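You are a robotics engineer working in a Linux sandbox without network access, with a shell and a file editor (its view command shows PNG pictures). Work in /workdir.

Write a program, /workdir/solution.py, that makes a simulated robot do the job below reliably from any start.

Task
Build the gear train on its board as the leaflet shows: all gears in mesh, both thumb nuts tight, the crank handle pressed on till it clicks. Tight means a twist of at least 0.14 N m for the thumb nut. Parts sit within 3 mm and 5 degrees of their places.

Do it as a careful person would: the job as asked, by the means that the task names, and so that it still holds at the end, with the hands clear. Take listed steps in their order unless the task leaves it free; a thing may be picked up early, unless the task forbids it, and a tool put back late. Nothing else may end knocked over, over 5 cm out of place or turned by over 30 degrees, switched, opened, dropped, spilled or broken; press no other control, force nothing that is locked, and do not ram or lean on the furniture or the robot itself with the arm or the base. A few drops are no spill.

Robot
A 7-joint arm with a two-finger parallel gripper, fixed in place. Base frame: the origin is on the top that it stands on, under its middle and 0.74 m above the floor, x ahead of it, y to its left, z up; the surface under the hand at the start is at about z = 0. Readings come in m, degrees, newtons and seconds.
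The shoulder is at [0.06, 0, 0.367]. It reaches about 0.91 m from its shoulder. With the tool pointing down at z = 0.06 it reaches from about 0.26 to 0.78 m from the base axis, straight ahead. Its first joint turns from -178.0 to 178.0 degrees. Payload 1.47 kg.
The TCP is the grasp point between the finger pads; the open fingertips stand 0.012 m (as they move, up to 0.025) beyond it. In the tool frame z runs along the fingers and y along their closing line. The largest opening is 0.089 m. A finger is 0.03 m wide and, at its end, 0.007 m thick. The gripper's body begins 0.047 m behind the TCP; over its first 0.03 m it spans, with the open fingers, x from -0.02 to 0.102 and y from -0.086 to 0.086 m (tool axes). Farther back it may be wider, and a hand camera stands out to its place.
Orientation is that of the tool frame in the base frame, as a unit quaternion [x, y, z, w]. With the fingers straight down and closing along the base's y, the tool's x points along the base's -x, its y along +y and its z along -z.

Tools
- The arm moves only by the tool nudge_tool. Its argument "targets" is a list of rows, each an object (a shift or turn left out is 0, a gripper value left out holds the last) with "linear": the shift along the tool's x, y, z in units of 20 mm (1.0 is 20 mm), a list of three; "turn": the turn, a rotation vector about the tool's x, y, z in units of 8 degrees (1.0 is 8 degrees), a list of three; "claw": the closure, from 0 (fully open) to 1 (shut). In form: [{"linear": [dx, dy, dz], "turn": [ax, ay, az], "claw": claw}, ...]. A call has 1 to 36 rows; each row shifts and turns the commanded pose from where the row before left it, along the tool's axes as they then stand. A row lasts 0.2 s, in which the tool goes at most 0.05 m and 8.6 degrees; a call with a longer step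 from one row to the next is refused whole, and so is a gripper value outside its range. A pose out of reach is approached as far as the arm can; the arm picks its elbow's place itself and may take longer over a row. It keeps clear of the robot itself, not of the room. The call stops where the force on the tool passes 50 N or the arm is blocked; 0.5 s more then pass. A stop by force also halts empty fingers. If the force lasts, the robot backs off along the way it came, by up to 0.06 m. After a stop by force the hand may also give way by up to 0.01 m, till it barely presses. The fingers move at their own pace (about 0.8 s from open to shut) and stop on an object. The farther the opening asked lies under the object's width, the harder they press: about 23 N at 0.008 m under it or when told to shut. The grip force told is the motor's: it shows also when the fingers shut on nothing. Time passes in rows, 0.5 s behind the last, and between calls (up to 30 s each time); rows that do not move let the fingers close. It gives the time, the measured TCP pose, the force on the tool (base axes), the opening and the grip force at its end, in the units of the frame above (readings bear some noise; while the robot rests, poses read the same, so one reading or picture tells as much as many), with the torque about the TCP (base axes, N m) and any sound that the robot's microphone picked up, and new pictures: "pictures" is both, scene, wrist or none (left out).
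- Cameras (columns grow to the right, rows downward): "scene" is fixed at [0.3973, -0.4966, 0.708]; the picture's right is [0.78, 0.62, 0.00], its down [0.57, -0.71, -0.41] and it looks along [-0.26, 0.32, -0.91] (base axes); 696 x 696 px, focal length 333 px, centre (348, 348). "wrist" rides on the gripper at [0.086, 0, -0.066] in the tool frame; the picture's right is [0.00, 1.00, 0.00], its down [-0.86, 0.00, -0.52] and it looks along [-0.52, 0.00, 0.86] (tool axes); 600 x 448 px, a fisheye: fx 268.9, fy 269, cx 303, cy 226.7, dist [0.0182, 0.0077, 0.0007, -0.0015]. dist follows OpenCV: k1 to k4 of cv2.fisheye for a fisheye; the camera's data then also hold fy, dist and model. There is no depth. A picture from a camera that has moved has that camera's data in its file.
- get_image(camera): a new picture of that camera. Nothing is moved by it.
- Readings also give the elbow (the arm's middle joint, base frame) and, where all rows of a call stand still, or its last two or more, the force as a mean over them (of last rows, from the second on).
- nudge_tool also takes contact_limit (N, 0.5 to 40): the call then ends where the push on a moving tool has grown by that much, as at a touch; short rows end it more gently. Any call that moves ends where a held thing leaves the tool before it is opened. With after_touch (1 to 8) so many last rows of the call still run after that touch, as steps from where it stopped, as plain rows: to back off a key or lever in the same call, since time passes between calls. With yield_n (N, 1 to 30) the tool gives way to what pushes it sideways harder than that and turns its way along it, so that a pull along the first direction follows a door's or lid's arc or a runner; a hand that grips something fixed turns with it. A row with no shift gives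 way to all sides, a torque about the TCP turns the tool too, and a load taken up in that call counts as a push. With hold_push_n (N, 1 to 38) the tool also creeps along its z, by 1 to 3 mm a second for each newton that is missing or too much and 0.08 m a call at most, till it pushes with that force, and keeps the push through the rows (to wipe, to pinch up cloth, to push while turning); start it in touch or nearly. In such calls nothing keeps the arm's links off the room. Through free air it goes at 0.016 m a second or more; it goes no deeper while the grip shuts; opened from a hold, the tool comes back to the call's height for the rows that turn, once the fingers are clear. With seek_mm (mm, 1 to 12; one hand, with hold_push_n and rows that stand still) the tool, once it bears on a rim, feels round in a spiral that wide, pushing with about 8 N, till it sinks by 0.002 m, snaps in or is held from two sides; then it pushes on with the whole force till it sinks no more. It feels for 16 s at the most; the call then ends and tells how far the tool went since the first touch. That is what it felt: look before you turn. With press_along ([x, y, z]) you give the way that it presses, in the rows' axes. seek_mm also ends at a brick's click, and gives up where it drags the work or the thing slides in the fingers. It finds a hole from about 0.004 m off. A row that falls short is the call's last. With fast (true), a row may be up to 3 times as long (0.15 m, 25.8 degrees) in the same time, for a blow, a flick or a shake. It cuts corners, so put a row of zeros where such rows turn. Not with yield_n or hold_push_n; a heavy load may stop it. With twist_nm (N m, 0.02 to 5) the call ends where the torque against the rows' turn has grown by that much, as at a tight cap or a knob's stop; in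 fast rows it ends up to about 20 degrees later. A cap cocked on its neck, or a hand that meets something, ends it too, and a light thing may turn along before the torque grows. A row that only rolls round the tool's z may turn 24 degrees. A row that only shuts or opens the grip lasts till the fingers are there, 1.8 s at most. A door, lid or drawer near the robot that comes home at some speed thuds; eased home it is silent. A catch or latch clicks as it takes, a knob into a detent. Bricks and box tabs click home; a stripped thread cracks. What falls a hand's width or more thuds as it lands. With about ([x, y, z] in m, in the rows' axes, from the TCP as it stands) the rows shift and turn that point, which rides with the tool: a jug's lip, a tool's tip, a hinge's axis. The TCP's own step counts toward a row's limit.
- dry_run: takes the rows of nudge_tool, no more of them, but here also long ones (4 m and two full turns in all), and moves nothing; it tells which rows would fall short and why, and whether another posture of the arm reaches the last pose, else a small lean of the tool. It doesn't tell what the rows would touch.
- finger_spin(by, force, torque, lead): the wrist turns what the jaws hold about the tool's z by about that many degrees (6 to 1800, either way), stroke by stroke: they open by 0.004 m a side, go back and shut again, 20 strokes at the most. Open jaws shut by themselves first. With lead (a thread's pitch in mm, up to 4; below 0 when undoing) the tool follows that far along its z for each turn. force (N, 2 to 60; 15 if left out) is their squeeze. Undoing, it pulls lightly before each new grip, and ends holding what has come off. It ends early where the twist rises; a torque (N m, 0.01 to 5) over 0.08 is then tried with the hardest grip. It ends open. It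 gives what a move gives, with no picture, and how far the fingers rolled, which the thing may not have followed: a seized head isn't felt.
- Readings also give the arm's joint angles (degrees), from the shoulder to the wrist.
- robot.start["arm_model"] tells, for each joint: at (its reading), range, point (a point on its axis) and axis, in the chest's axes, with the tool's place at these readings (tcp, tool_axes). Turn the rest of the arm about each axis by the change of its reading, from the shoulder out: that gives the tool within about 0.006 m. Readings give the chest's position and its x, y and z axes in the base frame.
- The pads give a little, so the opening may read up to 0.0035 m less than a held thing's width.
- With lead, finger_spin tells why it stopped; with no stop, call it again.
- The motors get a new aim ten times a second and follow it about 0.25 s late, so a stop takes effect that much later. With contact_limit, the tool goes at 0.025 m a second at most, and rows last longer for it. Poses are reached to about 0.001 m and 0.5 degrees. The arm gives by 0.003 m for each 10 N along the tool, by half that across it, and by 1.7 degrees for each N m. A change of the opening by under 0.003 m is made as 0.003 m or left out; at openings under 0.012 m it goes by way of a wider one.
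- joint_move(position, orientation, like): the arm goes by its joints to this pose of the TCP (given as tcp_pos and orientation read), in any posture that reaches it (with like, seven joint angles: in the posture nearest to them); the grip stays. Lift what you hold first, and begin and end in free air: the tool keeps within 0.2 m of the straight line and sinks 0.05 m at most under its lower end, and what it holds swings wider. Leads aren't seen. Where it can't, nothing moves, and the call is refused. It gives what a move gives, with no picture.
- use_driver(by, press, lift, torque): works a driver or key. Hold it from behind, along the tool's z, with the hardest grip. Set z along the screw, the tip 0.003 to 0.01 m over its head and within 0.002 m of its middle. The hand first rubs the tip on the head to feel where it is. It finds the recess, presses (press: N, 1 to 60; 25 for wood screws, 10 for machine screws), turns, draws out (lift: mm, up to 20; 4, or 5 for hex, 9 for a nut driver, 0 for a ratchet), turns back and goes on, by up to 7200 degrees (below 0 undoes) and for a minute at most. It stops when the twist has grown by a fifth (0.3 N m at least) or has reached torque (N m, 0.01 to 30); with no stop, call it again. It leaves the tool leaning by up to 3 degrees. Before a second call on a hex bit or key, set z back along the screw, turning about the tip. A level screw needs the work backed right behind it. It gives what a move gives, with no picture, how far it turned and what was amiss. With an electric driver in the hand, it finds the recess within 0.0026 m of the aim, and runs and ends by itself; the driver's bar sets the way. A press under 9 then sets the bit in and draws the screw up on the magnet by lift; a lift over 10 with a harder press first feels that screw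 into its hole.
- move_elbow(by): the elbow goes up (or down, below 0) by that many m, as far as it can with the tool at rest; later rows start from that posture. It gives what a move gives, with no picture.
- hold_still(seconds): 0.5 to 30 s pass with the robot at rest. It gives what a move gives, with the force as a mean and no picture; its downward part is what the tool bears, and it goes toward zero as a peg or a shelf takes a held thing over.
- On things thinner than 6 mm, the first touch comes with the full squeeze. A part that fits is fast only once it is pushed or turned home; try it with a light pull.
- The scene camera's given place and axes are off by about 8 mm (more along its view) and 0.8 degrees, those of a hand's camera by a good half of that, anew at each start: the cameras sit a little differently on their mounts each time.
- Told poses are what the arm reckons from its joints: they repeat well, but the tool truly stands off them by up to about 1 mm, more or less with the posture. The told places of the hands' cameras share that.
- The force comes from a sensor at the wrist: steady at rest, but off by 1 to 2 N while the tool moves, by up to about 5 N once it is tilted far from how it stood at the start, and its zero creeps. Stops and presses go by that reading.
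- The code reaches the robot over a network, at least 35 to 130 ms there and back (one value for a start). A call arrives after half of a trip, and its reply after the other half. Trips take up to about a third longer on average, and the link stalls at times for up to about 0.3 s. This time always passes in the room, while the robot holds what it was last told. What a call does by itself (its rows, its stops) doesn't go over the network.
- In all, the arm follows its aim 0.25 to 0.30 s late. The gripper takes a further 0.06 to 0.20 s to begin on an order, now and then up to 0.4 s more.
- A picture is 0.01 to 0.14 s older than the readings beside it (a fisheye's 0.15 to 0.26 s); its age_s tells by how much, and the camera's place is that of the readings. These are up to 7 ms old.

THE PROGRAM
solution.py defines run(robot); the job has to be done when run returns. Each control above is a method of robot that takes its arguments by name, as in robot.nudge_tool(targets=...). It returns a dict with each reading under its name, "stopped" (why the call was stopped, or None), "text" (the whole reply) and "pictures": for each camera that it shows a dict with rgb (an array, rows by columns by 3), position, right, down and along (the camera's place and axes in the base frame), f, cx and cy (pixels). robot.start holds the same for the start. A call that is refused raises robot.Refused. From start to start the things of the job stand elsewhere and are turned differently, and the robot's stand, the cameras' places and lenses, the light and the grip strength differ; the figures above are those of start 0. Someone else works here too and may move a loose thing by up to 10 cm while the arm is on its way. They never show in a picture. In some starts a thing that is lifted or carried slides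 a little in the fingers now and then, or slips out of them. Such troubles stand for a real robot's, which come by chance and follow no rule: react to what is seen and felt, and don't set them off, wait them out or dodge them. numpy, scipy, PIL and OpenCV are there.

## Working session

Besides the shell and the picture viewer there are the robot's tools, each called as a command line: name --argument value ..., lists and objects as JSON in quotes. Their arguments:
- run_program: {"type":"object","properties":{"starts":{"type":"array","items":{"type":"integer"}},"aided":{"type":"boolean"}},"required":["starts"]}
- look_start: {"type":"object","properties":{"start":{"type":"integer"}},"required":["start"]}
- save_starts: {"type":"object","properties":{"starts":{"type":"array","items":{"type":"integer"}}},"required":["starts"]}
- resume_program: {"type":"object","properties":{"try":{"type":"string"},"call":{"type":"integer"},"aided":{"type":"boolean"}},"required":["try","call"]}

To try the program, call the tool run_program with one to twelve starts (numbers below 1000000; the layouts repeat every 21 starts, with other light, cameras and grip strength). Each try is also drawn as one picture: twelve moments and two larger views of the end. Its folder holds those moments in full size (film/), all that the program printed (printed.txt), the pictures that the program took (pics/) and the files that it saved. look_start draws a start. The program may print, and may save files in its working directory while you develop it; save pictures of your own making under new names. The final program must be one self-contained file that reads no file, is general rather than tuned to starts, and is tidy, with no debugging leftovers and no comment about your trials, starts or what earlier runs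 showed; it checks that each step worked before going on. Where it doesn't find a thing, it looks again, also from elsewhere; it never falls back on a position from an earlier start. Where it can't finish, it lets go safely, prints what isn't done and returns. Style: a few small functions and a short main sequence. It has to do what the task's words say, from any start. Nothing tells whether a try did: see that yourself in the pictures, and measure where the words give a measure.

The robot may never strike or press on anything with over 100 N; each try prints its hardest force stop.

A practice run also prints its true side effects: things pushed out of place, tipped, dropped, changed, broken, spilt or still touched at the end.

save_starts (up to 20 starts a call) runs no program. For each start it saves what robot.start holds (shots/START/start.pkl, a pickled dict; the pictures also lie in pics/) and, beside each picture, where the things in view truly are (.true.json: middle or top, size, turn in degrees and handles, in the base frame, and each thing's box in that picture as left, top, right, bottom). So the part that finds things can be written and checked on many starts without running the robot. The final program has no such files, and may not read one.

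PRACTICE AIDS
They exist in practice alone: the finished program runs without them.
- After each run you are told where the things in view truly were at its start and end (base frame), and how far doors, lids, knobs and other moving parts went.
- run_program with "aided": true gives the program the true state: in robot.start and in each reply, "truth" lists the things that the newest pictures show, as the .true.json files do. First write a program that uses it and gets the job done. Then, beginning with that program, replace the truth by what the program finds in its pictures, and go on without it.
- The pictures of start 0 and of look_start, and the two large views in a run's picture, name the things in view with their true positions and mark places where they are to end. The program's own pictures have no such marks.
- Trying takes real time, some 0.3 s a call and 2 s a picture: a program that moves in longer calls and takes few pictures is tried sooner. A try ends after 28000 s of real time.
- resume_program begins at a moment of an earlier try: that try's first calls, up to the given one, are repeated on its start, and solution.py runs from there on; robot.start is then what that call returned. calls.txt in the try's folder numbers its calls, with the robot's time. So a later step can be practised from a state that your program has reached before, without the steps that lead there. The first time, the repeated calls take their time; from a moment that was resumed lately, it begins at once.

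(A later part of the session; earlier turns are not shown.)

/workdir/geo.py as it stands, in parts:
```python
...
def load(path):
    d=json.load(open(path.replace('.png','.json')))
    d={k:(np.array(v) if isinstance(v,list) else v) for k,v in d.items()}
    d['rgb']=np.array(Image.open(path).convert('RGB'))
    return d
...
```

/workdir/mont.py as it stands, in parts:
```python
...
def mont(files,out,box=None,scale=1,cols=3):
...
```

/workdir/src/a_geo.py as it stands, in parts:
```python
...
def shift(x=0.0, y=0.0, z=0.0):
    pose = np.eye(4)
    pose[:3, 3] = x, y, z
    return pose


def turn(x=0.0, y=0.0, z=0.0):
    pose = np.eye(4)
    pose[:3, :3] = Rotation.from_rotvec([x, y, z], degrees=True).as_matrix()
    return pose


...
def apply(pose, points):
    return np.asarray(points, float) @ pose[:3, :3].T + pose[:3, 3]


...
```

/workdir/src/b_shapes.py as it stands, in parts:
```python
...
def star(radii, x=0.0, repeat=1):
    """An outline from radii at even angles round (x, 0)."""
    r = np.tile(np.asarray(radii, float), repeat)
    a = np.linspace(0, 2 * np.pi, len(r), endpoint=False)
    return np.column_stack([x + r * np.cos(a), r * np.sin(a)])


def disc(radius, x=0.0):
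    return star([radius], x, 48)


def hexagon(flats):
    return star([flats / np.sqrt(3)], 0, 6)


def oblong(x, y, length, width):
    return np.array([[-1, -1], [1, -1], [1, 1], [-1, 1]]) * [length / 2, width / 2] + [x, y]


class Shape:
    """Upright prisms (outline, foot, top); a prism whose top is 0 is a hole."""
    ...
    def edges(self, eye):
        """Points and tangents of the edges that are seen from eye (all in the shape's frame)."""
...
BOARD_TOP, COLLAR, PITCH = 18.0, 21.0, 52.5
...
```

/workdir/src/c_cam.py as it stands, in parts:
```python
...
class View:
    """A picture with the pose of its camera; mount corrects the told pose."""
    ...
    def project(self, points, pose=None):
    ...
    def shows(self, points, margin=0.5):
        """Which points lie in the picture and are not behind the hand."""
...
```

```bash
cd /workdir; cat ik.py; cat kin.py; cat base1.py; cat geo.py; cat mont.py; ls shots/5 shots/5/pics; cat shots/5/pics/*.true.json | head -120
```

```text
import numpy as np
from scipy.spatial.transform import Rotation as Rot
SHOULDER=np.array([0.06,0,0.367])
def about(axis,a):
    return Rot.from_rotvec(np.multiply.outer(a,np.eye(3)[axis])).as_matrix()
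def postures(p,R):
    q7=np.radians(np.arange(-172,172.1,2.0))
    R6=R@np.diag([-1,-1,1])@about(2,-q7)
    v=np.einsum('nji,j->ni',R6,SHOULDER-p)+[-0.076,0,0.247]
    a,b=np.hypot(0.0525,0.293),np.hypot(0.0775,0.3425)
    with np.errstate(invalid='ignore'):
        q4=np.arccos(((v**2).sum(1)-a*a-b*b)/(2*a*b))+np.arctan2(0.0525,0.293)+np.arctan2(0.0775,0.3425)
        u=about(1,-np.nan_to_num(q4))@[-0.0525,0,-0.293]-[-0.0775,0,0.3425]
        s5=np.arcsin(-v[:,1]/u[:,0])
    ok=np.isfinite(q4+s5); q7,R6,v,q4,u,s5=(x[ok] for x in (q7,R6,v,q4,u,s5))
    out=[]
    if not ok.any(): return np.zeros((0,7))
    for q5 in (s5,np.pi-s5):
        q6=np.arctan2(u[:,0]*np.cos(q5),u[:,2])-np.arctan2(v[:,0],v[:,2])
        M=R6@about(1,-q6)@about(2,-q5)@about(1,-q4)
        for s in (1,-1):
            out.append(np.stack([np.arctan2(s*M[:,1,2],s*M[:,0,2]),s*np.arccos(M[:,2,2]),np.arctan2(s*M[:,2,1],-s*M[:,2,0]),q4,q5,q6,q7],1))
    q=np.degrees(np.vstack(out)); q4=q[:,3].copy(); q=(q+180)%360-180; q[:,3]=q4
    lo,hi=np.array([[-172,-113,-172,0,-172,-92,-172],[172,115,172,179,172,175,172]])
    return q[((q>=lo)&(q<=hi)).all(1)]
import numpy as np
from scipy.spatial.transform import Rotation as Rot
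class Kin:
    def __init__(s,start):
        m=start['arm_model']; s.c=np.array(start['chest position'])
        s.at=np.array(m['at']); s.lim=np.array(m['range']); s.pt=np.array(m['point'])+s.c
        s.ax=np.array(m['axis']); s.ax/=np.linalg.norm(s.ax,axis=1)[:,None]
        s.tcp=np.array(m['tcp'])+s.c; s.R=Rot.from_matrix(np.array(m['tool_axes']).T).as_matrix()
    def fk(s,q):
        R=np.eye(3);t=np.zeros(3);P=[];A=[]
        Rs=Rot.from_rotvec(s.ax*np.radians(np.array(q)-s.at)[:,None]).as_matrix()
        for p,a,r in zip(s.pt,s.ax,Rs):
            P.append(R@p+t);A.append(R@a)
            t=t+R@(p-r@p);R=R@r
        return R@s.tcp+t,R@s.R,np.array(P),np.array(A)
    def ik(s,p,R,q0,w=np.array([1,1,.3,1,1,1,1])):
        q=np.array(q0,float)
        for _ in range(60):
            x,Rx,P,A=s.fk(q)
            e=np.r_[p-x,0.3*Rot.from_matrix(R@Rx.T).as_rotvec()]
            if np.linalg.norm(e)<2e-4: return q
            J=np.vstack([np.cross(A,x-P).T,0.3*A.T])*w
            d=np.degrees(w*(J.T@np.linalg.solve(J@J.T+1e-4*np.eye(6),e)))
            q=np.clip(q+d*min(1,25/np.abs(d).max()),s.lim[:,0]+2,s.lim[:,1]-2)
        return None
import numpy as np, time
from scipy.spatial.transform import Rotation as Rot
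def down(yaw, pitch=0):
    return (Rot.from_euler('z',yaw,degrees=True)*Rot.from_euler('y',180-pitch,degrees=True))
class Arm:
    def __init__(s,robot):
        s.r=robot; s.last=robot.start
    @property
    def p(s): return np.array(s.last['tcp_pos'])
    @property
    def R(s): return Rot.from_quat(s.last['orientation'])
    def rows(s,p0,R0,p1,R1,step=0.04,ang=8):
        rv=(R0.inv()*R1).as_rotvec(degrees=True)
        n=int(max(1,np.ceil(np.linalg.norm(p1-p0)/step),np.ceil(np.linalg.norm(rv)/ang)))
        out=[];R=R0
        for i in range(n):
            out.append({'linear':list(map(float,R.inv().apply((p1-p0)/n)/0.02)),'turn':list(map(float,rv/n/8))})
            R=R*Rot.from_rotvec(rv/n,degrees=True)
        return out
    def go(s,p,R=None,step=0.04,ang=8,claw=None,**kw):
        R=s.R if R is None else R
        rows=s.rows(s.p,s.R,np.array(p,float),R,step,ang)
        if claw is not None: rows[0]['claw']=claw
        pics=kw.pop('pictures',None)
        for i in range(0,len(rows),36):
            k=dict(kw)
            if pics and i+36>=len(rows): k['pictures']=pics
            s.last=s.r.nudge_tool(targets=rows[i:i+36],**k)
            if s.last['stopped']: break
        print('go',np.round(p,4),'->',s.last['tcp_pos'],'err',np.round((s.p-p)*1000,1),np.round((R.inv()*s.R).as_rotvec(degrees=True),2),s.last['stopped'],s.last['wrist_force'],s.last['joint angles'],s.last['time_s'])
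        return s.last
import numpy as np
from scipy.spatial.transform import Rotation as Rot
SHOULDER=np.array([0.06,0,0.367])
def about(axis,a):
    return Rot.from_rotvec(np.multiply.outer(a,np.eye(3)[axis])).as_matrix()
def postures(p,R):
    q7=np.radians(np.arange(-172,172.1,2.0))
    R6=R@np.diag([-1,-1,1])@about(2,-q7)
    v=np.einsum('nji,j->ni',R6,SHOULDER-p)+[-0.076,0,0.247]
    a,b=np.hypot(0.0525,0.293),np.hypot(0.0775,0.3425)
    with np.errstate(invalid='ignore'):
        q4=np.arccos(((v**2).sum(1)-a*a-b*b)/(2*a*b))+np.arctan2(0.0525,0.293)+np.arctan2(0.0775,0.3425)
        u=about(1,-np.nan_to_num(q4))@[-0.0525,0,-0.293]-[-0.0775,0,0.3425]
        s5=np.arcsin(-v[:,1]/u[:,0])
    ok=np.isfinite(q4+s5); q7,R6,v,q4,u,s5=(x[ok] for x in (q7,R6,v,q4,u,s5))
    out=[]
    if not ok.any(): return np.zeros((0,7))
    for q5 in (s5,np.pi-s5):
        q6=np.arctan2(u[:,0]*np.cos(q5),u[:,2])-np.arctan2(v[:,0],v[:,2])
        M=R6@about(1,-q6)@about(2,-q5)@about(1,-q4)
        for s in (1,-1):
            out.append(np.stack([np.arctan2(s*M[:,1,2],s*M[:,0,2]),s*np.arccos(M[:,2,2]),np.arctan2(s*M[:,2,1],-s*M[:,2,0]),q4,q5,q6,q7],1))
    q=np.degrees(np.vstack(out)); q4=q[:,3].copy(); q=(q+180)%360-180; q[:,3]=q4
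    lo,hi=np.array([[-172,-113,-172,0,-172,-92,-172],[172,115,172,179,172,175,172]])
    return q[((q>=lo)&(q<=hi)).all(1)]
import json
CAM=np.array([0.086,0,-0.066]); AX=np.array([-0.5166,0,0.8563])
def snap(a,tag,cam='wrist'):
    r=a.r.get_image(camera=cam)
    c={k:(v.tolist() if hasattr(v,'tolist') else v) for k,v in r['pictures'][cam].items() if k!='rgb'}
    from PIL import Image
    Image.fromarray(r['pictures'][cam]['rgb']).save(f'x_{tag}.png')
    c['tcp']=a.last['tcp_pos'];c['quat']=a.last['orientation'];c['q']=a.last['joint angles'];c['grip']=a.last['grip_width'];c['truth']=r.get('truth')
    json.dump(c,open(f'x_{tag}.json','w'))
    return r
def brief(a,tag=''):
    r=a.last
    extra=[l for l in r['text'].split('\n') if l.split(':')[0] not in ('time_s','tcp_pos','orientation','wrist_force','wrist_torque','grip_width','finger_force','joint angles','elbow','chest position','chest axes') and not l.startswith('joints allow')]
    print(tag,'t',r['time_s'],'p',r['tcp_pos'],'F',r['wrist_force'],'T',r['wrist_torque'],'w',r['grip_width'],r['finger_force'],'|',' / '.join(extra))
def nud(a,tag,rows,**kw):
    a.last=a.r.nudge_tool(targets=rows,**kw); brief(a,tag); return a.last
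def dn(d,step=0.004):
    n=int(np.ceil(abs(d)/step)); return [{'linear':[0,0,d/n/0.02]} for _ in range(n)]
def claw(w): return float(np.clip(1-w/0.089,0,1))
def tip(w): return 0.012+np.sqrt(0.055**2-(0.035465-(0.0888-w)/2)**2)-0.04204
def settle(a,p,R,n=3):
    for _ in range(n):
        if np.linalg.norm(a.p-p)<0.00025: break
        a.go(p,R)
def truth(a,name,near=None):
    r=a.r.get_image(camera='wrist')
    for t in r['truth']:
        if t['name']==name and (near is None or np.linalg.norm(np.array(t['centre'][:2])-near[:2])<0.03): print('   TRUTH',t['name'],t['centre'],t['yaw'],t['tilt'],t['foot_top_z'])
class Arm2(Arm):
    def __init__(s,robot):
        s.r=robot; s.last=robot.start; s.cp=s.p; s.cR=s.R
    def go(s,p,R=None,step=0.04,ang=8,tag='go',**kw):
        R=s.cR if R is None else R; p=np.array(p,float)
        rows=s.rows(s.cp,s.cR,p,R,step,ang); p0=s.cp
        for i in range(0,len(rows),36):
            s.last=s.r.nudge_tool(targets=rows[i:i+36],**kw)
            if s.last['stopped']: break
        s.cp,s.cR=p,R
        if s.last['stopped']:
            if "row's line" in s.last['stopped'] and np.linalg.norm(p-p0)>1e-4:
                d=(p-p0)/np.linalg.norm(p-p0); s.cp=p0+d*((s.p-p0)@d)
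            else: s.cp,s.cR=s.p,s.R
        brief(s,f'{tag} err {np.round((s.p-p)*1000,1)} {np.round((R.inv()*s.R).as_rotvec(degrees=True),1)} q{np.round(s.last["joint angles"]).astype(int).tolist()}')
        return s.last
    def sync(s): s.cp,s.cR=s.p,s.R
    def jm(s,p,R,flip=0,q=None):
        p=np.array(p,float); Q=postures(p,R.as_matrix())
        if not len(Q): print('no posture',p); return False
        c=np.abs(Q[:,2])*0.5+np.abs(Q[:,4]-flip)+np.abs(Q[:,1])*0.2
        q=Q[c.argmin()] if q is None else q
        try: s.last=s.r.joint_move(position=list(map(float,p)),orientation=list(map(float,R.as_quat())),like=list(map(float,q)))
        except s.r.Refused as e: print('refused',np.round(q),e); return False
        s.cp,s.cR=p,R
        brief(s,f'jm err {np.round((s.p-p)*1000,1)} want {np.round(q).astype(int).tolist()} q{np.round(s.last["joint angles"]).astype(int).tolist()}')
        return True
import numpy as np, json, pickle
from PIL import Image
def load(path):
    d=json.load(open(path.replace('.png','.json')))
    d={k:(np.array(v) if isinstance(v,list) else v) for k,v in d.items()}
    d['rgb']=np.array(Image.open(path).convert('RGB'))
    return d
def rays(c,uv):
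    uv=np.asarray(uv,float)
    x=(uv[...,0]-c['cx'])/c['f']; y=(uv[...,1]-c['cy'])/c.get('fy',c['f'])
    if c.get('model')=='fisheye':
        td=np.hypot(x,y)+1e-12; t=td.copy(); k=c['dist']
        for _ in range(8): t=td/(1+k[0]*t**2+k[1]*t**4+k[2]*t**6+k[3]*t**8)
        s=np.sin(t)/td; x,y,z=x*s,y*s,np.cos(t)
    else: z=np.ones_like(x)
    return x[...,None]*c['right']+y[...,None]*c['down']+z[...,None]*c['along']
def onplane(c,uv,z=0):
    r=rays(c,uv); return c['position']+r*((z-c['position'][2])/r[...,2])[...,None]
def project(c,P):
    d=np.asarray(P,float)-c['position']; x,y,z=d@c['right'],d@c['down'],d@c['along']
    if c.get('model')=='fisheye':
        r=np.hypot(x,y)+1e-12; t=np.arctan2(r,z); k=c['dist']
        s=t*(1+k[0]*t**2+k[1]*t**4+k[2]*t**6+k[3]*t**8)/r
    else: s=1/z
    return np.stack([c['cx']+c['f']*x*s,c['cy']+c.get('fy',c['f'])*y*s],-1)
import sys
from PIL import Image,ImageDraw
def mont(files,out,box=None,scale=1,cols=3):
    ims=[Image.open(f).convert('RGB') for f in files]
    if box: ims=[i.crop(box) for i in ims]
    ims=[i.resize((int(i.width*scale),int(i.height*scale)),Image.BICUBIC) for i in ims]
    w,h=ims[0].size; im=Image.new('RGB',(w*cols,h*((len(ims)+cols-1)//cols)))
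    for i,p in enumerate(ims):
        ImageDraw.Draw(p).text((3,3),files[i].split('/')[-1][:-4],fill='magenta'); im.paste(p,(i%cols*w,i//cols*h))
    im.save(out)
shots/5:
pics
start.pkl

shots/5/pics:
000_scene.json
000_scene.png
000_scene.true.json
000_wrist.json
000_wrist.png
000_wrist.true.json
{"time_s": 0.0, "things": [{"name": "drive pinion", "centre": [0.364, -0.352, 0.029], "size": [0.034, 0.034, 0.058], "yaw": -10.0, "tilt": 0, "foot_top_z": [0.0, 0.058], "box": [364, 274, 373, 292]}, {"name": "double gear", "centre": [0.395, 0.059, 0.011], "size": [0.08, 0.079, 0.022], "yaw": -169.0, "tilt": 0, "foot_top_z": [0.0, 0.022], "box": [311, 358, 341, 382]}, {"name": "double gear", "centre": [0.381, -0.124, 0.011], "size": [0.08, 0.079, 0.022], "yaw": -8.0, "tilt": 0, "foot_top_z": [0.0, 0.022], "box": [336, 318, 362, 336]}, {"name": "double gear", "centre": [0.27, 0.157, 0.011], "size": [0.08, 0.079, 0.022], "yaw": -30.0, "tilt": 0, "foot_top_z": [0.0, 0.022], "box": [347, 396, 382, 428]}, {"name": "output gear", "centre": [0.381, -0.241, 0.012], "size": [0.08, 0.079, 0.024], "yaw": -168.0, "tilt": 0, "foot_top_z": [0.0, 0.024], "box": [346, 298, 369, 313]}, {"name": "short spacer", "centre": [0.303, -0.758, 0.006], "size": [0.02, 0.02, 0.012], "yaw": -14.0, "tilt": 0, "foot_top_z": [0.0, 0.012]}, {"name": "short spacer", "centre": [0.322, -0.58, 0.006], "size": [0.02, 0.02, 0.012], "yaw": 120.0, "tilt": 0, "foot_top_z": [0.0, 0.012]}, {"name": "medium spacer", "centre": [0.251, -0.761, 0.012], "size": [0.02, 0.02, 0.023], "yaw": 90.0, "tilt": 0, "foot_top_z": [0.0, 0.023]}, {"name": "medium spacer", "centre": [0.342, -0.69, 0.012], "size": [0.02, 0.02, 0.023], "yaw": -17.0, "tilt": 0, "foot_top_z": [0.0, 0.023]}, {"name": "long spacer", "centre": [0.424, -0.32, 0.017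], "size": [0.02, 0.02, 0.035], "yaw": -64.0, "tilt": 0, "foot_top_z": [0.0, 0.035], "box": [348, 282, 354, 294]}, {"name": "bridge bar", "centre": [0.153, -0.312, 0.005], "size": [0.127, 0.022, 0.01], "yaw": 75.0, "tilt": 0, "foot_top_z": [0.0, 0.01], "box": [418, 293, 435, 314]}, {"name": "hand crank", "centre": [0.351, -0.477, 0.011], "size": [0.048, 0.025, 0.022], "yaw": 86.0, "tilt": 0, "foot_top_z": [0.0, 0.022], "box": [375, 268, 382, 276]}, {"name": "output pointer", "centre": [0.395, -0.585, 0.005], "size": [0.048, 0.025, 0.01], "yaw": -28.0, "tilt": 0, "foot_top_z": [0.0, 0.01], "box": [368, 256, 378, 262]}, {"name": "thumb nut", "centre": [0.301, -0.529, 0.007], "size": [0.029, 0.026, 0.014], "yaw": 128.0, "tilt": 0, "foot_top_z": [0.0, 0.014], "box": [389, 264, 396, 270]}, {"name": "thumb nut", "centre": [0.267, -0.655, 0.007], "size": [0.029, 0.026, 0.014], "yaw": 170.0, "tilt": 0, "foot_top_z": [0.0, 0.014], "box": [401, 251, 408, 257]}, {"name": "crank handle", "centre": [0.176, -0.558, 0.009], "size": [0.017, 0.017, 0.026], "yaw": -107.0, "tilt": 90, "foot_top_z": [0.0, 0.017]}]}{"time_s": 0.0, "things": [{"name": "drive pinion", "centre": [0.364, -0.352, 0.029], "size": [0.034, 0.034, 0.058], "yaw": -10.0, "tilt": 0, "foot_top_z": [0.0, 0.058], "box": [217, 147, 247, 181]}, {"name": "double gear", "centre": [0.395, 0.059, 0.011], "size": [0.08, 0.079, 0.022], "yaw": -169.0, "tilt": 0, "foot_top_z": [0.0, 0.022], "box": [474, 163, 518, 213]}, {"name": "double gear", "centre": [0.381, -0.124, 0.011], "size": [0.08, 0.079, 0.022], "yaw": -8.0, "tilt": 0, "foot_top_z": [0.0, 0.022], "box": [370, 144, 428, 201]}, {"name": "double gear", "centre": [0.27, 0.157, 0.011], "size": [0.08, 0.079, 0.022], "yaw": -30.0, "tilt": 0, "foot_top_z": [0.0, 0.022], "box": [529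, 92, 576, 155]}, {"name": "output gear", "centre": [0.381, -0.241, 0.012], "size": [0.08, 0.079, 0.024], "yaw": -168.0, "tilt": 0, "foot_top_z": [0.0, 0.024], "box": [287, 142, 346, 199]}, {"name": "short spacer", "centre": [0.303, -0.758, 0.006], "size": [0.02, 0.02, 0.012], "yaw": -14.0, "tilt": 0, "foot_top_z": [0.0, 0.012], "box": [26, 141, 38, 156]}, {"name": "short spacer", "centre": [0.322, -0.58, 0.006], "size": [0.02, 0.02, 0.012], "yaw": 120.0, "tilt": 0, "foot_top_z": [0.0, 0.012], "box": [89, 138, 104, 154]}, {"name": "medium spacer", "centre": [0.251, -0.761, 0.012], "size": [0.02, 0.02, 0.023], "yaw": 90.0, "tilt": 0, "foot_top_z": [0.0, 0.023], "box": [13, 113, 32, 133]}, {"name": "medium spacer", "centre": [0.342, -0.69, 0.012], "size": [0.02, 0.02, 0.023], "yaw": -17.0, "tilt": 0, "foot_top_z": [0.0, 0.023], "box": [47, 157, 65, 174]}, {"name": "long spacer", "centre": [0.424, -0.32, 0.017], "size": [0.02, 0.02, 0.035], "yaw": -64.0, "tilt": 0, "foot_top_z": [0.0, 0.035], "box": [249, 192, 268, 215]}, {"name": "bridge bar", "centre": [0.153, -0.312, 0.005], "size": [0.127, 0.022, 0.01], "yaw": 75.0, "tilt": 0, "foot_top_z": [0.0, 0.01], "box": [199, -24, 311, 25]}, {"name": "hand crank", "centre": [0.351, -0.477, 0.011], "size": [0.048, 0.025, 0.022], "yaw": 86.0, "tilt": 0, "foot_top_z": [0.0, 0.022], "box": [136, 145, 170, 167]}, {"name": "output pointer", "centre": [0.395, -0.585, 0.005], "size": [0.048, 0.025, 0.01], "yaw": -28.0, "tilt": 0, "foot_top_z": [0.0, 0.01], "box": [99, 173, 115, 201]}, {"name": "thumb nut", "centre": [0.301, -0.529, 0.007], "size": [0.029, 0.026, 0.014], "yaw": 128.0, "tilt": 0, "foot_top_z": [0.0, 0.014], "box": [106, 116, 129, 140]}, {"name": "thumb nut", "centre": [0.267, -0.655, 0.007], "size": [0.029, 0.026, 0.014],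 "yaw": 170.0, "tilt": 0, "foot_top_z": [0.0, 0.014], "box": [48, 107, 70, 132]}, {"name": "crank handle", "centre": [0.176, -0.558, 0.009], "size": [0.017, 0.017, 0.026], "yaw": -107.0, "tilt": 90, "foot_top_z": [0.0, 0.017], "box": [77, 36, 105, 63]}]}
```

```bash
cd /workdir; python -c "
from mont import mont
mont(['shots/5/pics/000_scene.png'],'v/a.png',scale=1.4,cols=1)
mont(['runs/005_start0/x_gear0.png','runs/005_start0/x_gear2.png','runs/005_start0/x_handle0.png','runs/005_start0/x_board0.png','runs/005_start0/x_pin1.png','runs/006_start0/x_held0.png'],'v/b.png',scale=1,cols=3)
"; python - <<'E'
import pickle
s=pickle.load(open('/workdir/shots/5/start.pkl','rb'))
for k,v in s.items():
    if k!='pictures': print(k, v if k!='text' else v[:1500])
for c,p in s['pictures'].items(): print(c,{k:v for k,v in p.items() if k!='rgb'})
E
```

```text
stopped None
text time_s: 0.0
tcp_pos: [0.3451, -0.2567, 0.288]
orientation: [0.0, 1.0, 0.0, 0.0]
wrist_force: [0.0, 0.0, 0.0]
wrist_torque: [0.0, 0.0, 0.0]
grip_width: 0.0888
finger_force: 0.1
joint angles: [-48.2, -13.9, 5.9, 138.2, 1.7, 55.6, 136.6]
elbow: [0.051, 0.018, 0.664]
chest position: [-0.0, 0.0001, 0.367]
chest axes: [[1.0, 0.0004, 0.0], [-0.0004, 1.0, 0.0], [0.0, 0.0, 1.0]]
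time_s 0.0
tcp_pos [0.3451, -0.2567, 0.288]
orientation [0.0, 1.0, 0.0, 0.0]
wrist_force [0.0, 0.0, 0.0]
wrist_torque [0.0, 0.0, 0.0]
grip_width 0.0888
finger_force 0.1
joint angles [-48.2, -13.9, 5.9, 138.2, 1.7, 55.6, 136.6]
elbow [0.051, 0.018, 0.664]
chest position [-0.0, 0.0001, 0.367]
chest axes [[1.0, 0.0004, 0.0], [-0.0004, 1.0, 0.0], [0.0, 0.0, 1.0]]
arm_model {'at': [-48.24, -13.94, 5.95, 138.19, 1.72, 55.63, 136.56], 'range': [[-175.0, 175.0], [-116.0, 118.0], [-175.0, 175.0], [-3.0, 181.0], [-175.0, 175.0], [-95.0, 178.0], [-175.0, 175.0]], 'point': [[0.06, 0.0, 0.0], [0.06, 0.0, 0.0], [0.013, 0.0526, 0.2844], [0.0508, 0.0185, 0.297], [0.2895, -0.2044, 0.1679], [0.2895, -0.2044, 0.1679], [0.3448, -0.2567, 0.071]], 'axis': [[0.0, 0.0, 1.0], [0.746, 0.666, 0.0], [-0.1604, 0.1797, 0.9706], [0.675, 0.7374, -0.025], [0.5997, -0.568, -0.5637], [0.6876, 0.7261, -0.0002], [0.0006, -0.0009, -1.0]], 'slides': [False, False, False, False, False, False, False], 'tcp': [0.3449, -0.2569, -0.0788], 'tool_axes': [[-1.0, -0.0001, -0.0006], [-0.0001, 1.0, -0.0009], [0.0006, -0.0009, -1.0]]}
scene {'position': array([0.2219, 0.4927, 0.5502]), 'right': array([-0.969, -0.247,  0.   ]), 'down': array([-0.1725,  0.6769, -0.7156]), 'along': array([ 0.1768, -0.6934, -0.6985]), 'f': 268.8, 'cx': 348.0, 'cy': 348.0, 'age_s': 0.048}
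wrist {'position': array([ 0.2586, -0.2564,  0.3534]), 'right': array([0.0011, 1.    , 0.0012]), 'down': array([ 0.8551, -0.0015,  0.5186]), 'along': array([ 5.186e-01,  5.000e-04, -8.551e-01]), 'f': 268.9, 'cx': 303.0, 'cy': 226.7, 'fy': 269.0, 'dist': array([ 0.0182,  0.0077,  0.0007, -0.0015]), 'model': 'fisheye', 'age_s': 0.22}
```

View /workdir/v/a.png

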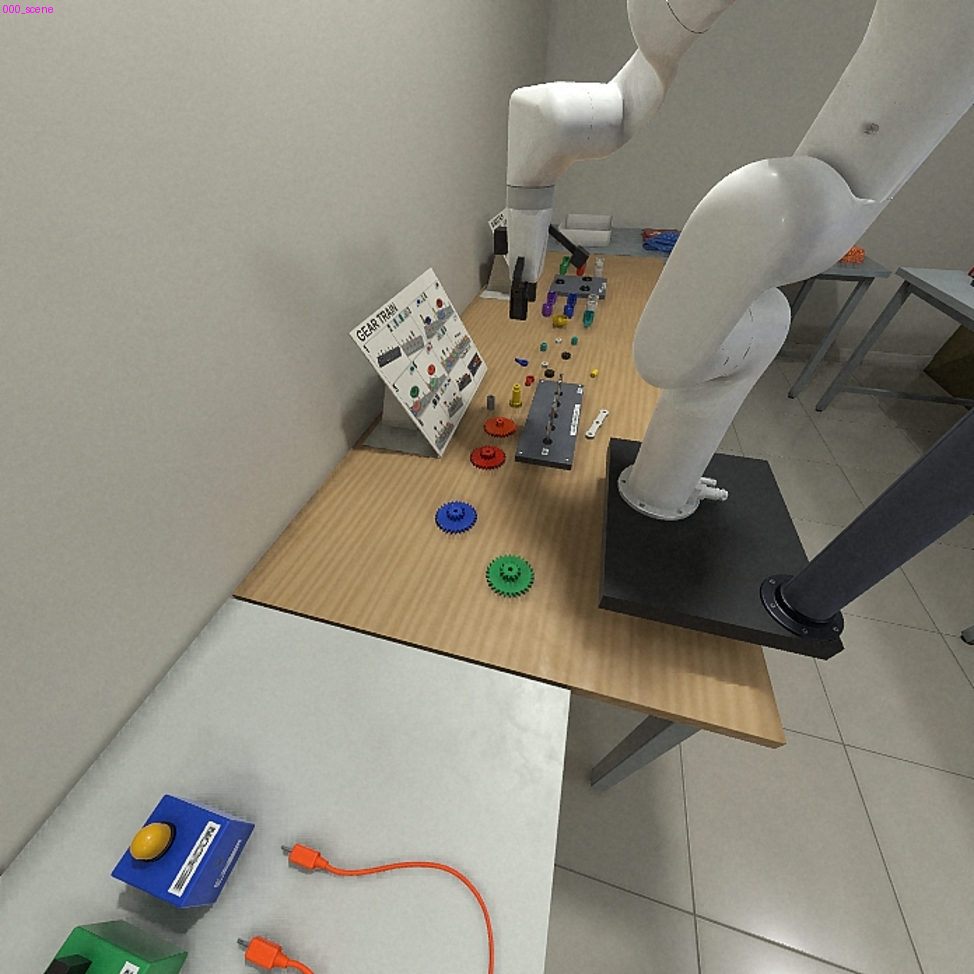

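View /workdir/v/b.png

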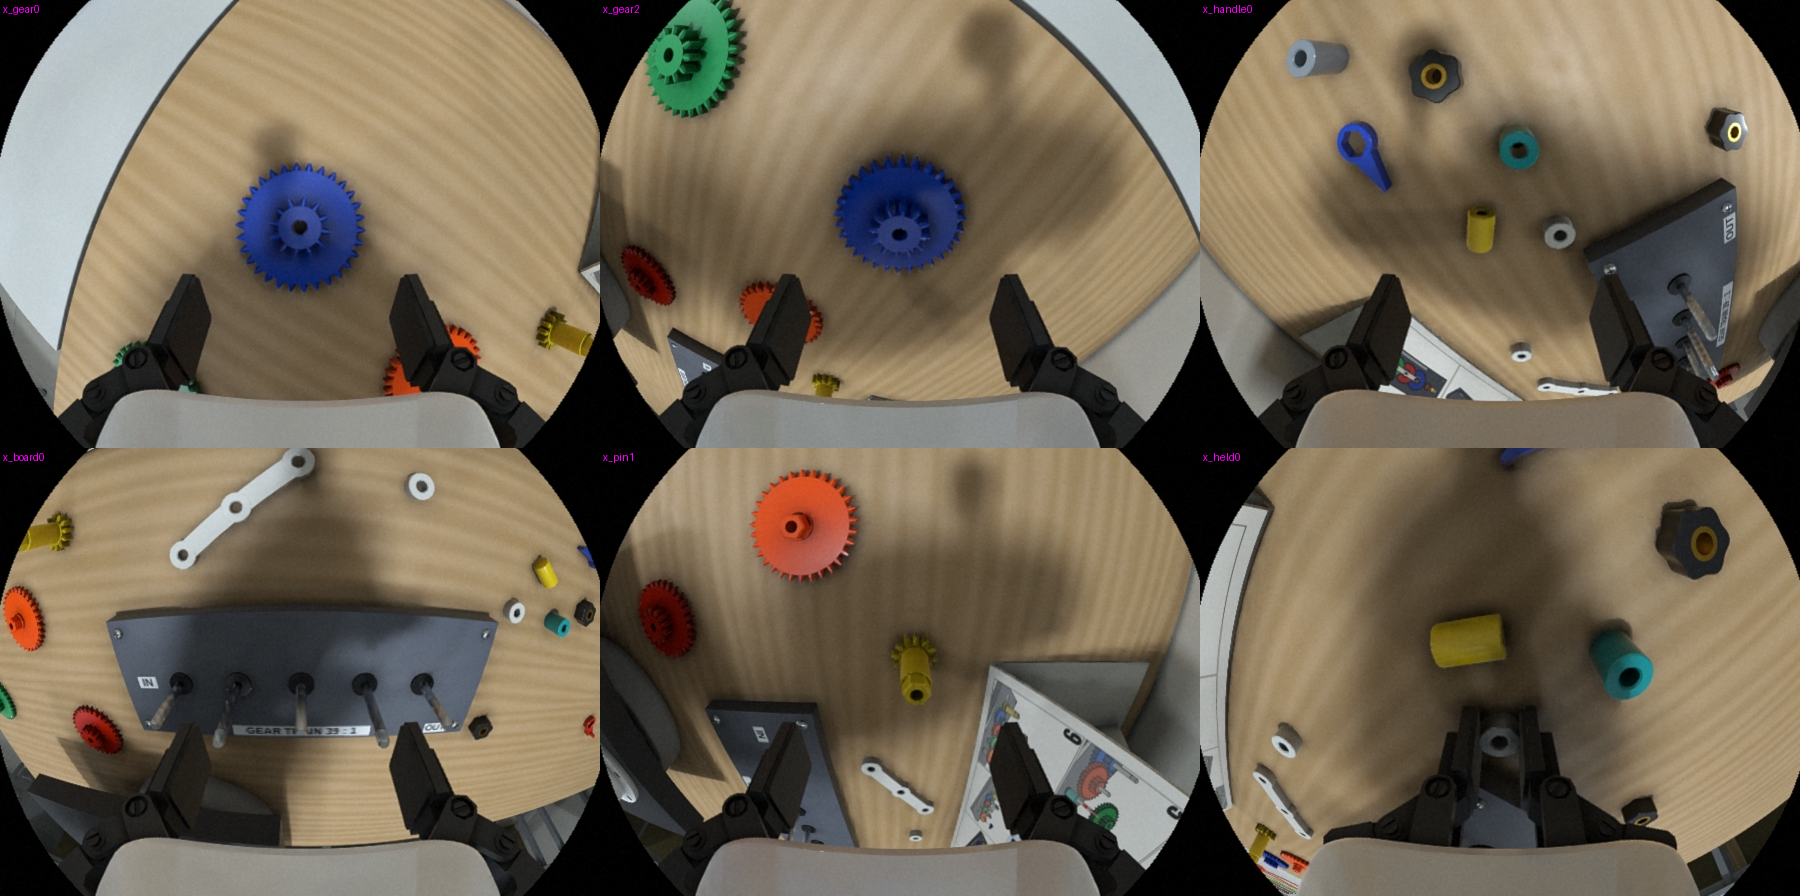

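```bash
cd /workdir; cat >> src/b_shapes.py <<'E'
E
cat > dev.py <<'E'
"""development helpers: loads the src files into this namespace"""
import glob, json, pickle, time, sys, os
for _f in sorted(glob.glob('/workdir/src/*.py')):
    exec(compile(open(_f).read(), _f, 'exec'))
from PIL import Image, ImageDraw
np.set_printoptions(precision=2, suppress=True, linewidth=170)
def loadpic(path):
    d=json.load(open(path.replace('.png','.json')))
    d['rgb']=np.array(Image.open(path).convert('RGB'))
    return d
def loadview(path,mount=np.zeros(6)):
    d=loadpic(path)
    if 'tcp' in d:
        tool=shift(*np.multiply(d['tcp'],1000)); tool[:3,:3]=Rotation.from_quat(d['quat']).as_matrix(); g=d.get('grip',0.0888)*1000
    else: tool,g=None,0
    v=View(d,mount,tool,g); v.truth=d.get('truth'); return v
def overlay(view,items,centre=None,half=80,scale=4,label=''):
    """items: (shape,pose)"""
    if centre is None: centre=view.project(apply(items[0][1],items[0][0].middle))
    x0,y0=int(centre[0]-half),int(centre[1]-half)
    im=Image.fromarray(np.asarray(view.lens['rgb'])).crop((x0,y0,x0+2*half,y0+2*half)).resize((2*half*scale,2*half*scale),Image.BICUBIC)
    d=ImageDraw.Draw(im)
    for s,p in items:
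        pts,_=s.edges(apply(inv(p),view.pose[:3,3])); w=apply(p,pts); w=w[view.shows(w)]
        for u,v in (view.project(w)-[x0,y0]+0.5)*scale: d.rectangle([u-.5,v-.5,u+.5,v+.5],fill='magenta')
    d.text((3,3),label,fill='white')
    return im
def tile(ims,out,cols=4):
    w=max(i.width for i in ims);h=max(i.height for i in ims); im=Image.new('RGB',(w*cols,h*((len(ims)+cols-1)//cols)))
    for i,p in enumerate(ims): im.paste(p,(i%cols*w,i//cols*h))
    im.save(out)
E
cat > t.py <<'E'
from dev import *
ims=[]
for n in ['gear0','gear1','gear2','out0','out1','out2','pin0','pin1']:
    v=loadview(f'runs/005_start0/x_{n}.png',np.array([1.9,0,-8.5,-0.19,-0.08,-0.18]))
    name={'gea':'double gear','out':'output gear','pin':'drive pinion'}[n[:3]]
    c=[t for t in v.truth if t['name']==name]
    t=min(c,key=lambda t:norm(v.project(np.multiply(t['centre'],1000))-[300,224]))
    ims.append(overlay(v,[],v.project(np.multiply(t['centre'],1000)),half=75,scale=3,label=n+str(t['yaw'])))
tile(ims,'v/a.png',4)
E
python t.py
python - <<'E'
import pickle,json,numpy as np
B=pickle.load(open('/workdir/boards.pkl','rb'))
print(type(B), B[0])
for s in range(21):
    T=json.load(open(f'/workdir/shots/{s}/pics/000_scene.true.json'))['things']
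    b=B[s]; c=np.array(b[:2]); d=np.array([np.cos(np.radians(b[2])),np.sin(np.radians(b[2]))])
    r=[int(1000*np.linalg.norm(c+k*.0525*d-[.06,0])) for k in range(-2,3)]
    print(s,np.round(b[:3],3),r,[(t['name'],t['centre'][:2],int(1000*np.hypot(t['centre'][0]-.06,t['centre'][1]))) for t in T if not .21<np.hypot(t['centre'][0]-.06,t['centre'][1])<.7], len(T))
E
```

```text
<class 'dict'> (np.float64(0.252000000000001), np.float64(-0.14799999999999935), np.float64(-90.0))
0 [  0.252  -0.148 -90.   ] [196, 214, 242, 277, 317] [('double gear', [0.175, 0.114], 161)] 16
1 [  0.336   0.052 -45.   ] [237, 254, 280, 313, 350] [('output pointer', [0.807, -0.256], 789)] 16
2 [  0.26   -0.304 -90.   ] [282, 321, 363, 408, 455] [('double gear', [0.2, -0.058], 151), ('output pointer', [0.435, -0.708], 801), ('thumb nut', [0.558, -0.587], 769)] 16
3 [  0.208  -0.204 -90.   ] [178, 211, 252, 296, 342] [('double gear', [0.2, 0.056], 150), ('medium spacer', [0.312, -0.729], 771), ('crank handle', [0.42, -0.654], 746)] 16
4 [  0.264  -0.2   -90.   ] [225, 251, 285, 324, 366] [('double gear', [0.215, 0.096], 182), ('output pointer', [0.222, -0.739], 756)] 16
5 [  0.26   -0.308 -90.   ] [284, 324, 367, 412, 458] [('short spacer', [0.303, -0.758], 795), ('medium spacer', [0.251, -0.761], 784), ('medium spacer', [0.342, -0.69], 745)] 16
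6 [  0.256  -0.16  -90.   ] [203, 223, 253, 289, 329] [('double gear', [0.17, 0.12], 162), ('medium spacer', [0.166, -0.103], 147), ('medium spacer', [0.139, -0.169], 186)] 16
7 [  0.26   0.3  -90.  ] [451, 405, 360, 318, 279] [('double gear', [0.478, 0.708], 822), ('double gear', [0.187, 0.71], 721), ('short spacer', [0.26, -0.042], 204), ('thumb nut', [0.207, 0.038], 151)] 16
8 [  0.268  -0.208 -88.5  ] [229, 258, 294, 334, 377] [('double gear', [0.234, 0.057], 183)] 16
9 [  0.26   -0.104 -90.   ] [200, 206, 225, 253, 289] [('thumb nut', [0.519, -0.54], 708)] 16
10 [  0.204  -0.236 -90.   ] [194, 233, 276, 322, 370] [('double gear', [0.19, 0.0], 130), ('thumb nut', [0.355, -0.697], 756)] 16
11 [  0.264  -0.196 -90.   ] [223, 249, 282, 321, 363] [('double gear', [0.192, 0.114], 174), ('long spacer', [0.417, -0.642], 734), ('hand crank', [0.313, -0.719], 762)] 16
12 [  0.26   -0.188 -90.   ] [216, 241, 274, 312, 354] [('double gear', [0.183, 0.062], 137), ('medium spacer', [0.429, -0.673], 767), ('output pointer', [0.338, -0.716], 768)] 16
13 [  0.264  -0.2   -90.   ] [225, 251, 285, 324, 366] [('double gear', [0.17, 0.056], 123), ('medium spacer', [0.212, -0.693], 709), ('hand crank', [0.38, -0.697], 766)] 16
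14 [  0.252  -0.112 -90.   ] [192, 201, 222, 252, 289] [('double gear', [0.169, 0.131], 170), ('hand crank', [0.08, -0.137], 138), ('thumb nut', [0.274, -0.684], 716)] 16
15 [ 2.56e-01 -8.40e-02 -9.00e+01] [197, 198, 213, 238, 272] [('hand crank', [0.083, -0.159], 160)] 16
16 [  0.256  -0.156 -88.5  ] [199, 220, 250, 287, 328] [] 16
17 [  0.268  -0.164 -88.5  ] [213, 234, 264, 301, 341] [('double gear', [0.118, -0.168], 177), ('output pointer', [0.344, -0.652], 711)] 16
18 [ 3.80e-01 -3.60e-02 -4.65e+01] [250, 283, 322, 363, 407] [('double gear', [0.19, 0.142], 192), ('output pointer', [0.762, -0.334], 777), ('thumb nut', [0.656, -0.425], 732)] 16
19 [  0.208  -0.248 -90.   ] [205, 245, 288, 334, 382] [('double gear', [0.2, 0.022], 141), ('medium spacer', [0.32, -0.692], 739), ('long spacer', [0.202, -0.772], 784), ('hand crank', [0.397, -0.615], 701)] 16
20 [  0.24    0.116 -45.   ] [217, 209, 214, 231, 257] [('short spacer', [0.226, -0.034], 169)] 16Traceback (most recent call last):
  File "/workdir/t.py", line 6, in <module>
    c=[t for t in v.truth if t['name']==name]
                  ^^^^^^^
TypeError: 'NoneType' object is not iterable
```

View /workdir/v/a.png

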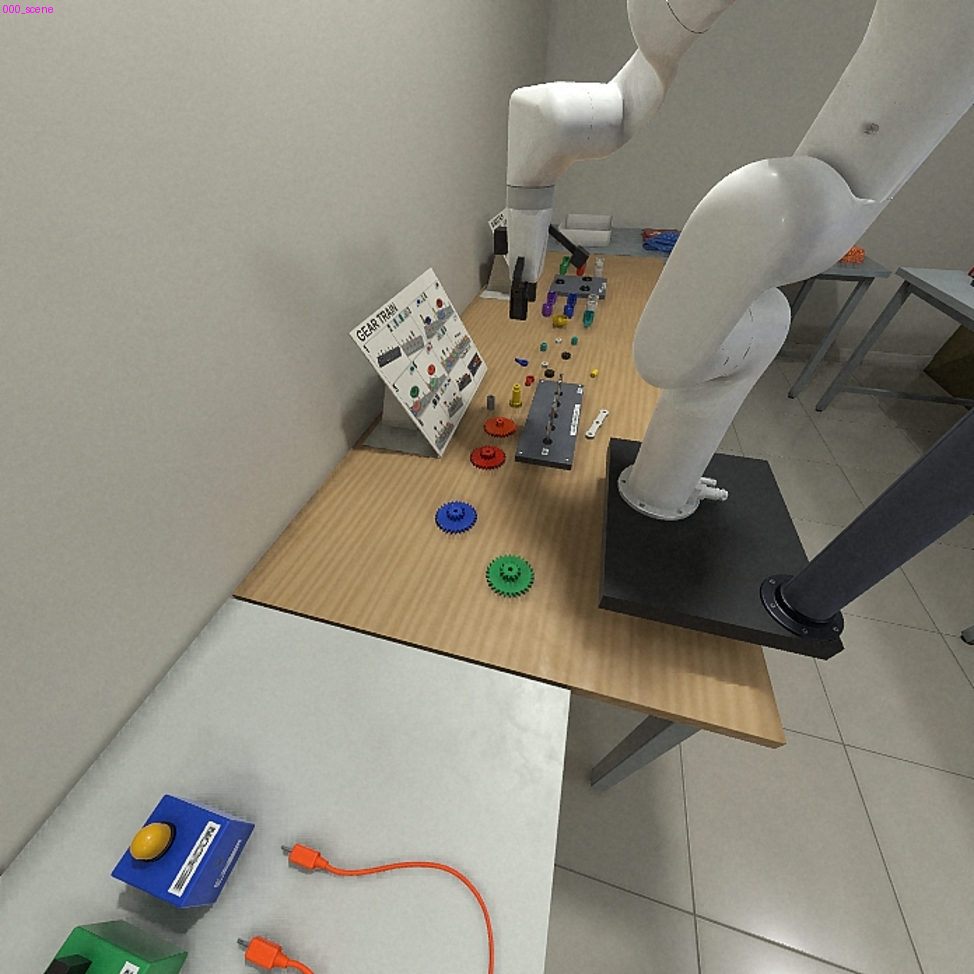

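```bash
cd /workdir; cat > t.py <<'E'
from dev import *
T=json.load(open('shots/0/pics/000_scene.true.json'))['things']
ims=[]
for n in ['gear0','gear1','gear2','out0','out1','out2','pin0','pin1']:
    v=loadview(f'runs/005_start0/x_{n}.png',np.array([1.9,0,-8.5,-0.19,-0.08,-0.18]))
    name={'gea':'double gear','out':'output gear','pin':'drive pinion'}[n[:3]]
    c=[t for t in T if t['name']==name]
    t=min(c,key=lambda t:norm(v.project(np.multiply(t['centre'],1000))-[300,224]))
    ims.append(overlay(v,[],v.project(np.multiply(t['centre'],1000)),half=72,scale=3,label=n+' '+str(t['yaw'])))
tile(ims,'v/a.png',4)
E
python t.py
```

```text
(no output)
```

View /workdir/v/a.png

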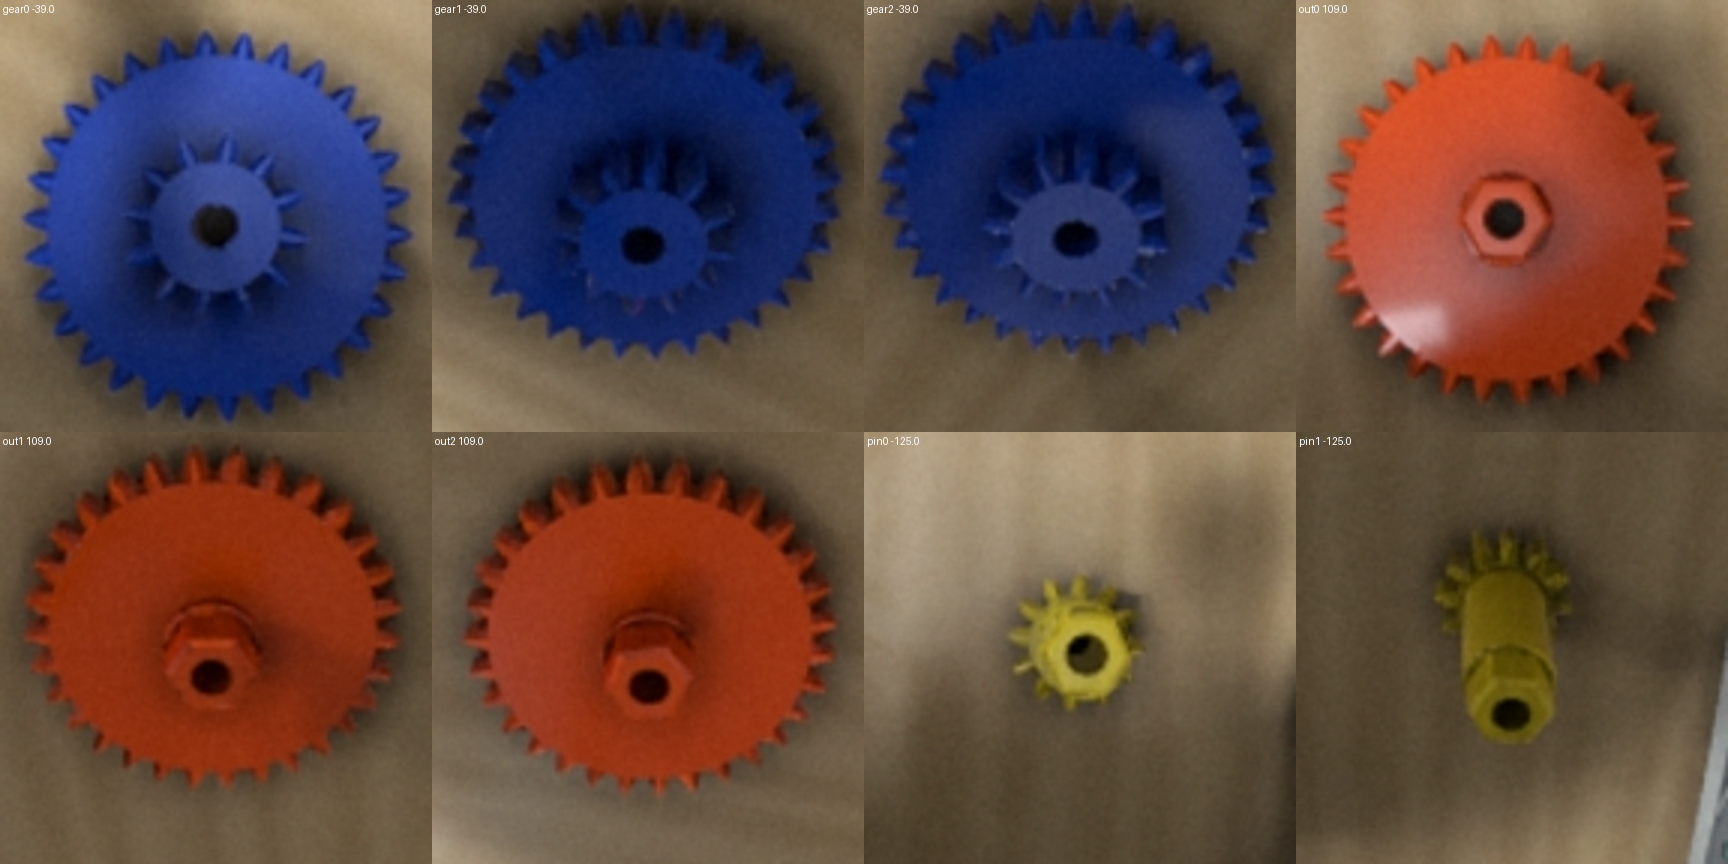

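```bash
cd /workdir; cat >> src/b_shapes.py <<'E'


def wheel(teeth, root, tip, foot_width, tip_width):
    half = np.arcsin(np.array([-foot_width / root, -tip_width / tip, tip_width / tip, foot_width / root]) / 2)
    angles = (np.arange(teeth)[:, None] * 2 * np.pi / teeth + half).ravel()
    return np.tile([root, tip, tip, root], teeth)[:, None] * np.column_stack([np.cos(angles), np.sin(angles)])


def tube(radius, height):
    return Shape((disc(radius), 0, height), (disc(4.25), height, 0))


LARGE, SMALL = wheel(30, 34.4, 39.8, 4.6, 1.0), wheel(12, 11.9, 17.2, 3.6, 1.0)
DOUBLE = Shape((LARGE, 0, 8.5), (disc(34.3), 8.5, 10), (SMALL, 10, 20.5), (disc(11.8), 20.5, 22), (disc(4.25), 22, 0))
OUTPUT = Shape((LARGE, 0, 8.5), (disc(34.3), 8.5, 10), (disc(9.5), 10, 12), (hexagon(15.4), 12, 23.5), (disc(4.25), 24, 0))
PINION = Shape((SMALL, 0, 8.5), (disc(11.8), 8.5, 10), (disc(9.5), 10, 46), (hexagon(15.4), 46, 57.5), (disc(4.25), 58, 0))
SHORT, MEDIUM, LONG, HANDLE = tube(10, 11.5), tube(10, 23), tube(10, 34.5), Shape((disc(8.5), 0, 26))
BAR = Shape((oblong(0, 0, 105, 16), 0, 10), *[(disc(11, x), 0, 10) for x in (-PITCH, 0, PITCH)],
            *[(disc(4.3, x), 10, 0) for x in (-PITCH, 0, PITCH)])
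NUT = Shape((star(13.2 + 1.1 * np.cos(np.arange(8) * np.pi / 4), 0, 6), 0, 14), (disc(6.8), 14, 14.01), (disc(4), 14, 0))
CRANK = Shape((disc(12.5), 0, 10), (oblong(19, 0, 18, 14), 0, 10), (disc(7.5, 28), 0, 10), (disc(3, 28), 10, 22),
              (hexagon(16), 10, 0))
POINTER = Shape((disc(12.5), 0, 10), (np.array([[10, -7.3], [36, -0.5], [36, 0.5], [10, 7.3]]), 0, 10),
                (hexagon(16), 10, 0))
E
cat > t.py <<'E'
from dev import *
T=json.load(open('shots/0/pics/000_scene.true.json'))['things']
mount=np.array([1.9,0,-8.5,-0.19,-0.08,-0.18])
ims=[]
for n,k,name,S in [('gear',5,'double gear',DOUBLE),('out',4,'output gear',OUTPUT),('pin',4,'drive pinion',PINION)]:
    V=[loadview(f'runs/005_start0/x_{n}{i}.png',mount) for i in range(k)]
    c=[t for t in T if t['name']==name]
    t=min(c,key=lambda t:norm(V[0].project(np.multiply(t['centre'],1000))-[300,224]))
    P=shift(t['centre'][0]*1000,t['centre'][1]*1000)@turn(z=t['yaw'])
    t0=time.time()
    for v in V[:4]:
        pose=lambda x: shift(*x[:3])@P@turn(z=x[3])
        x,q=fit(lambda x:[(v,v.pose,pose(x),S.edges)],[2,2,2,5],[4,3,2,1.5])
        print(n,x,q,time.time()-t0)
        ims.append(overlay(v,[(S,pose(x))],half=72,scale=3,label=n))
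tile(ims,'v/a.png',4)
E
python t.py
```

```text
gear [-1.56  0.02 -0.54  0.79] 0.8065153010858835 0.03240013122558594
gear [-0.65  1.12 -1.33  0.85] 0.6227436823104693 0.07459211349487305
gear [-2.02  0.76 -1.47  0.65] 0.6335125448028673 0.11908149719238281
gear [-0.35  0.82 -0.77  0.72] 0.6327632763276327 0.16590428352355957
out [-2.03  0.    0.14 -0.02] 0.7445838084378563 0.02468276023864746
out [-1.31  0.94 -0.64  0.73] 0.6391534391534391 0.06629133224487305
out [-2.01 -0.12 -1.51 -0.12] 0.6878306878306878 0.10745000839233398
out [-1.96  0.67 -1.21  0.14] 0.5620767494356659 0.14472222328186035
pin [-0.7   0.93 -0.93  1.46] 0.691683569979716 0.01879096031188965
pin [-1.36 -0.03 -3.01 -1.76] 0.5094736842105263 0.04269242286682129
pin [-0.23  1.22 -1.05  0.54] 0.6411378555798687 0.07234716415405273
pin [-0.99  0.04 -2.07 -0.17] 0.5454545454545454 0.09866976737976074
```

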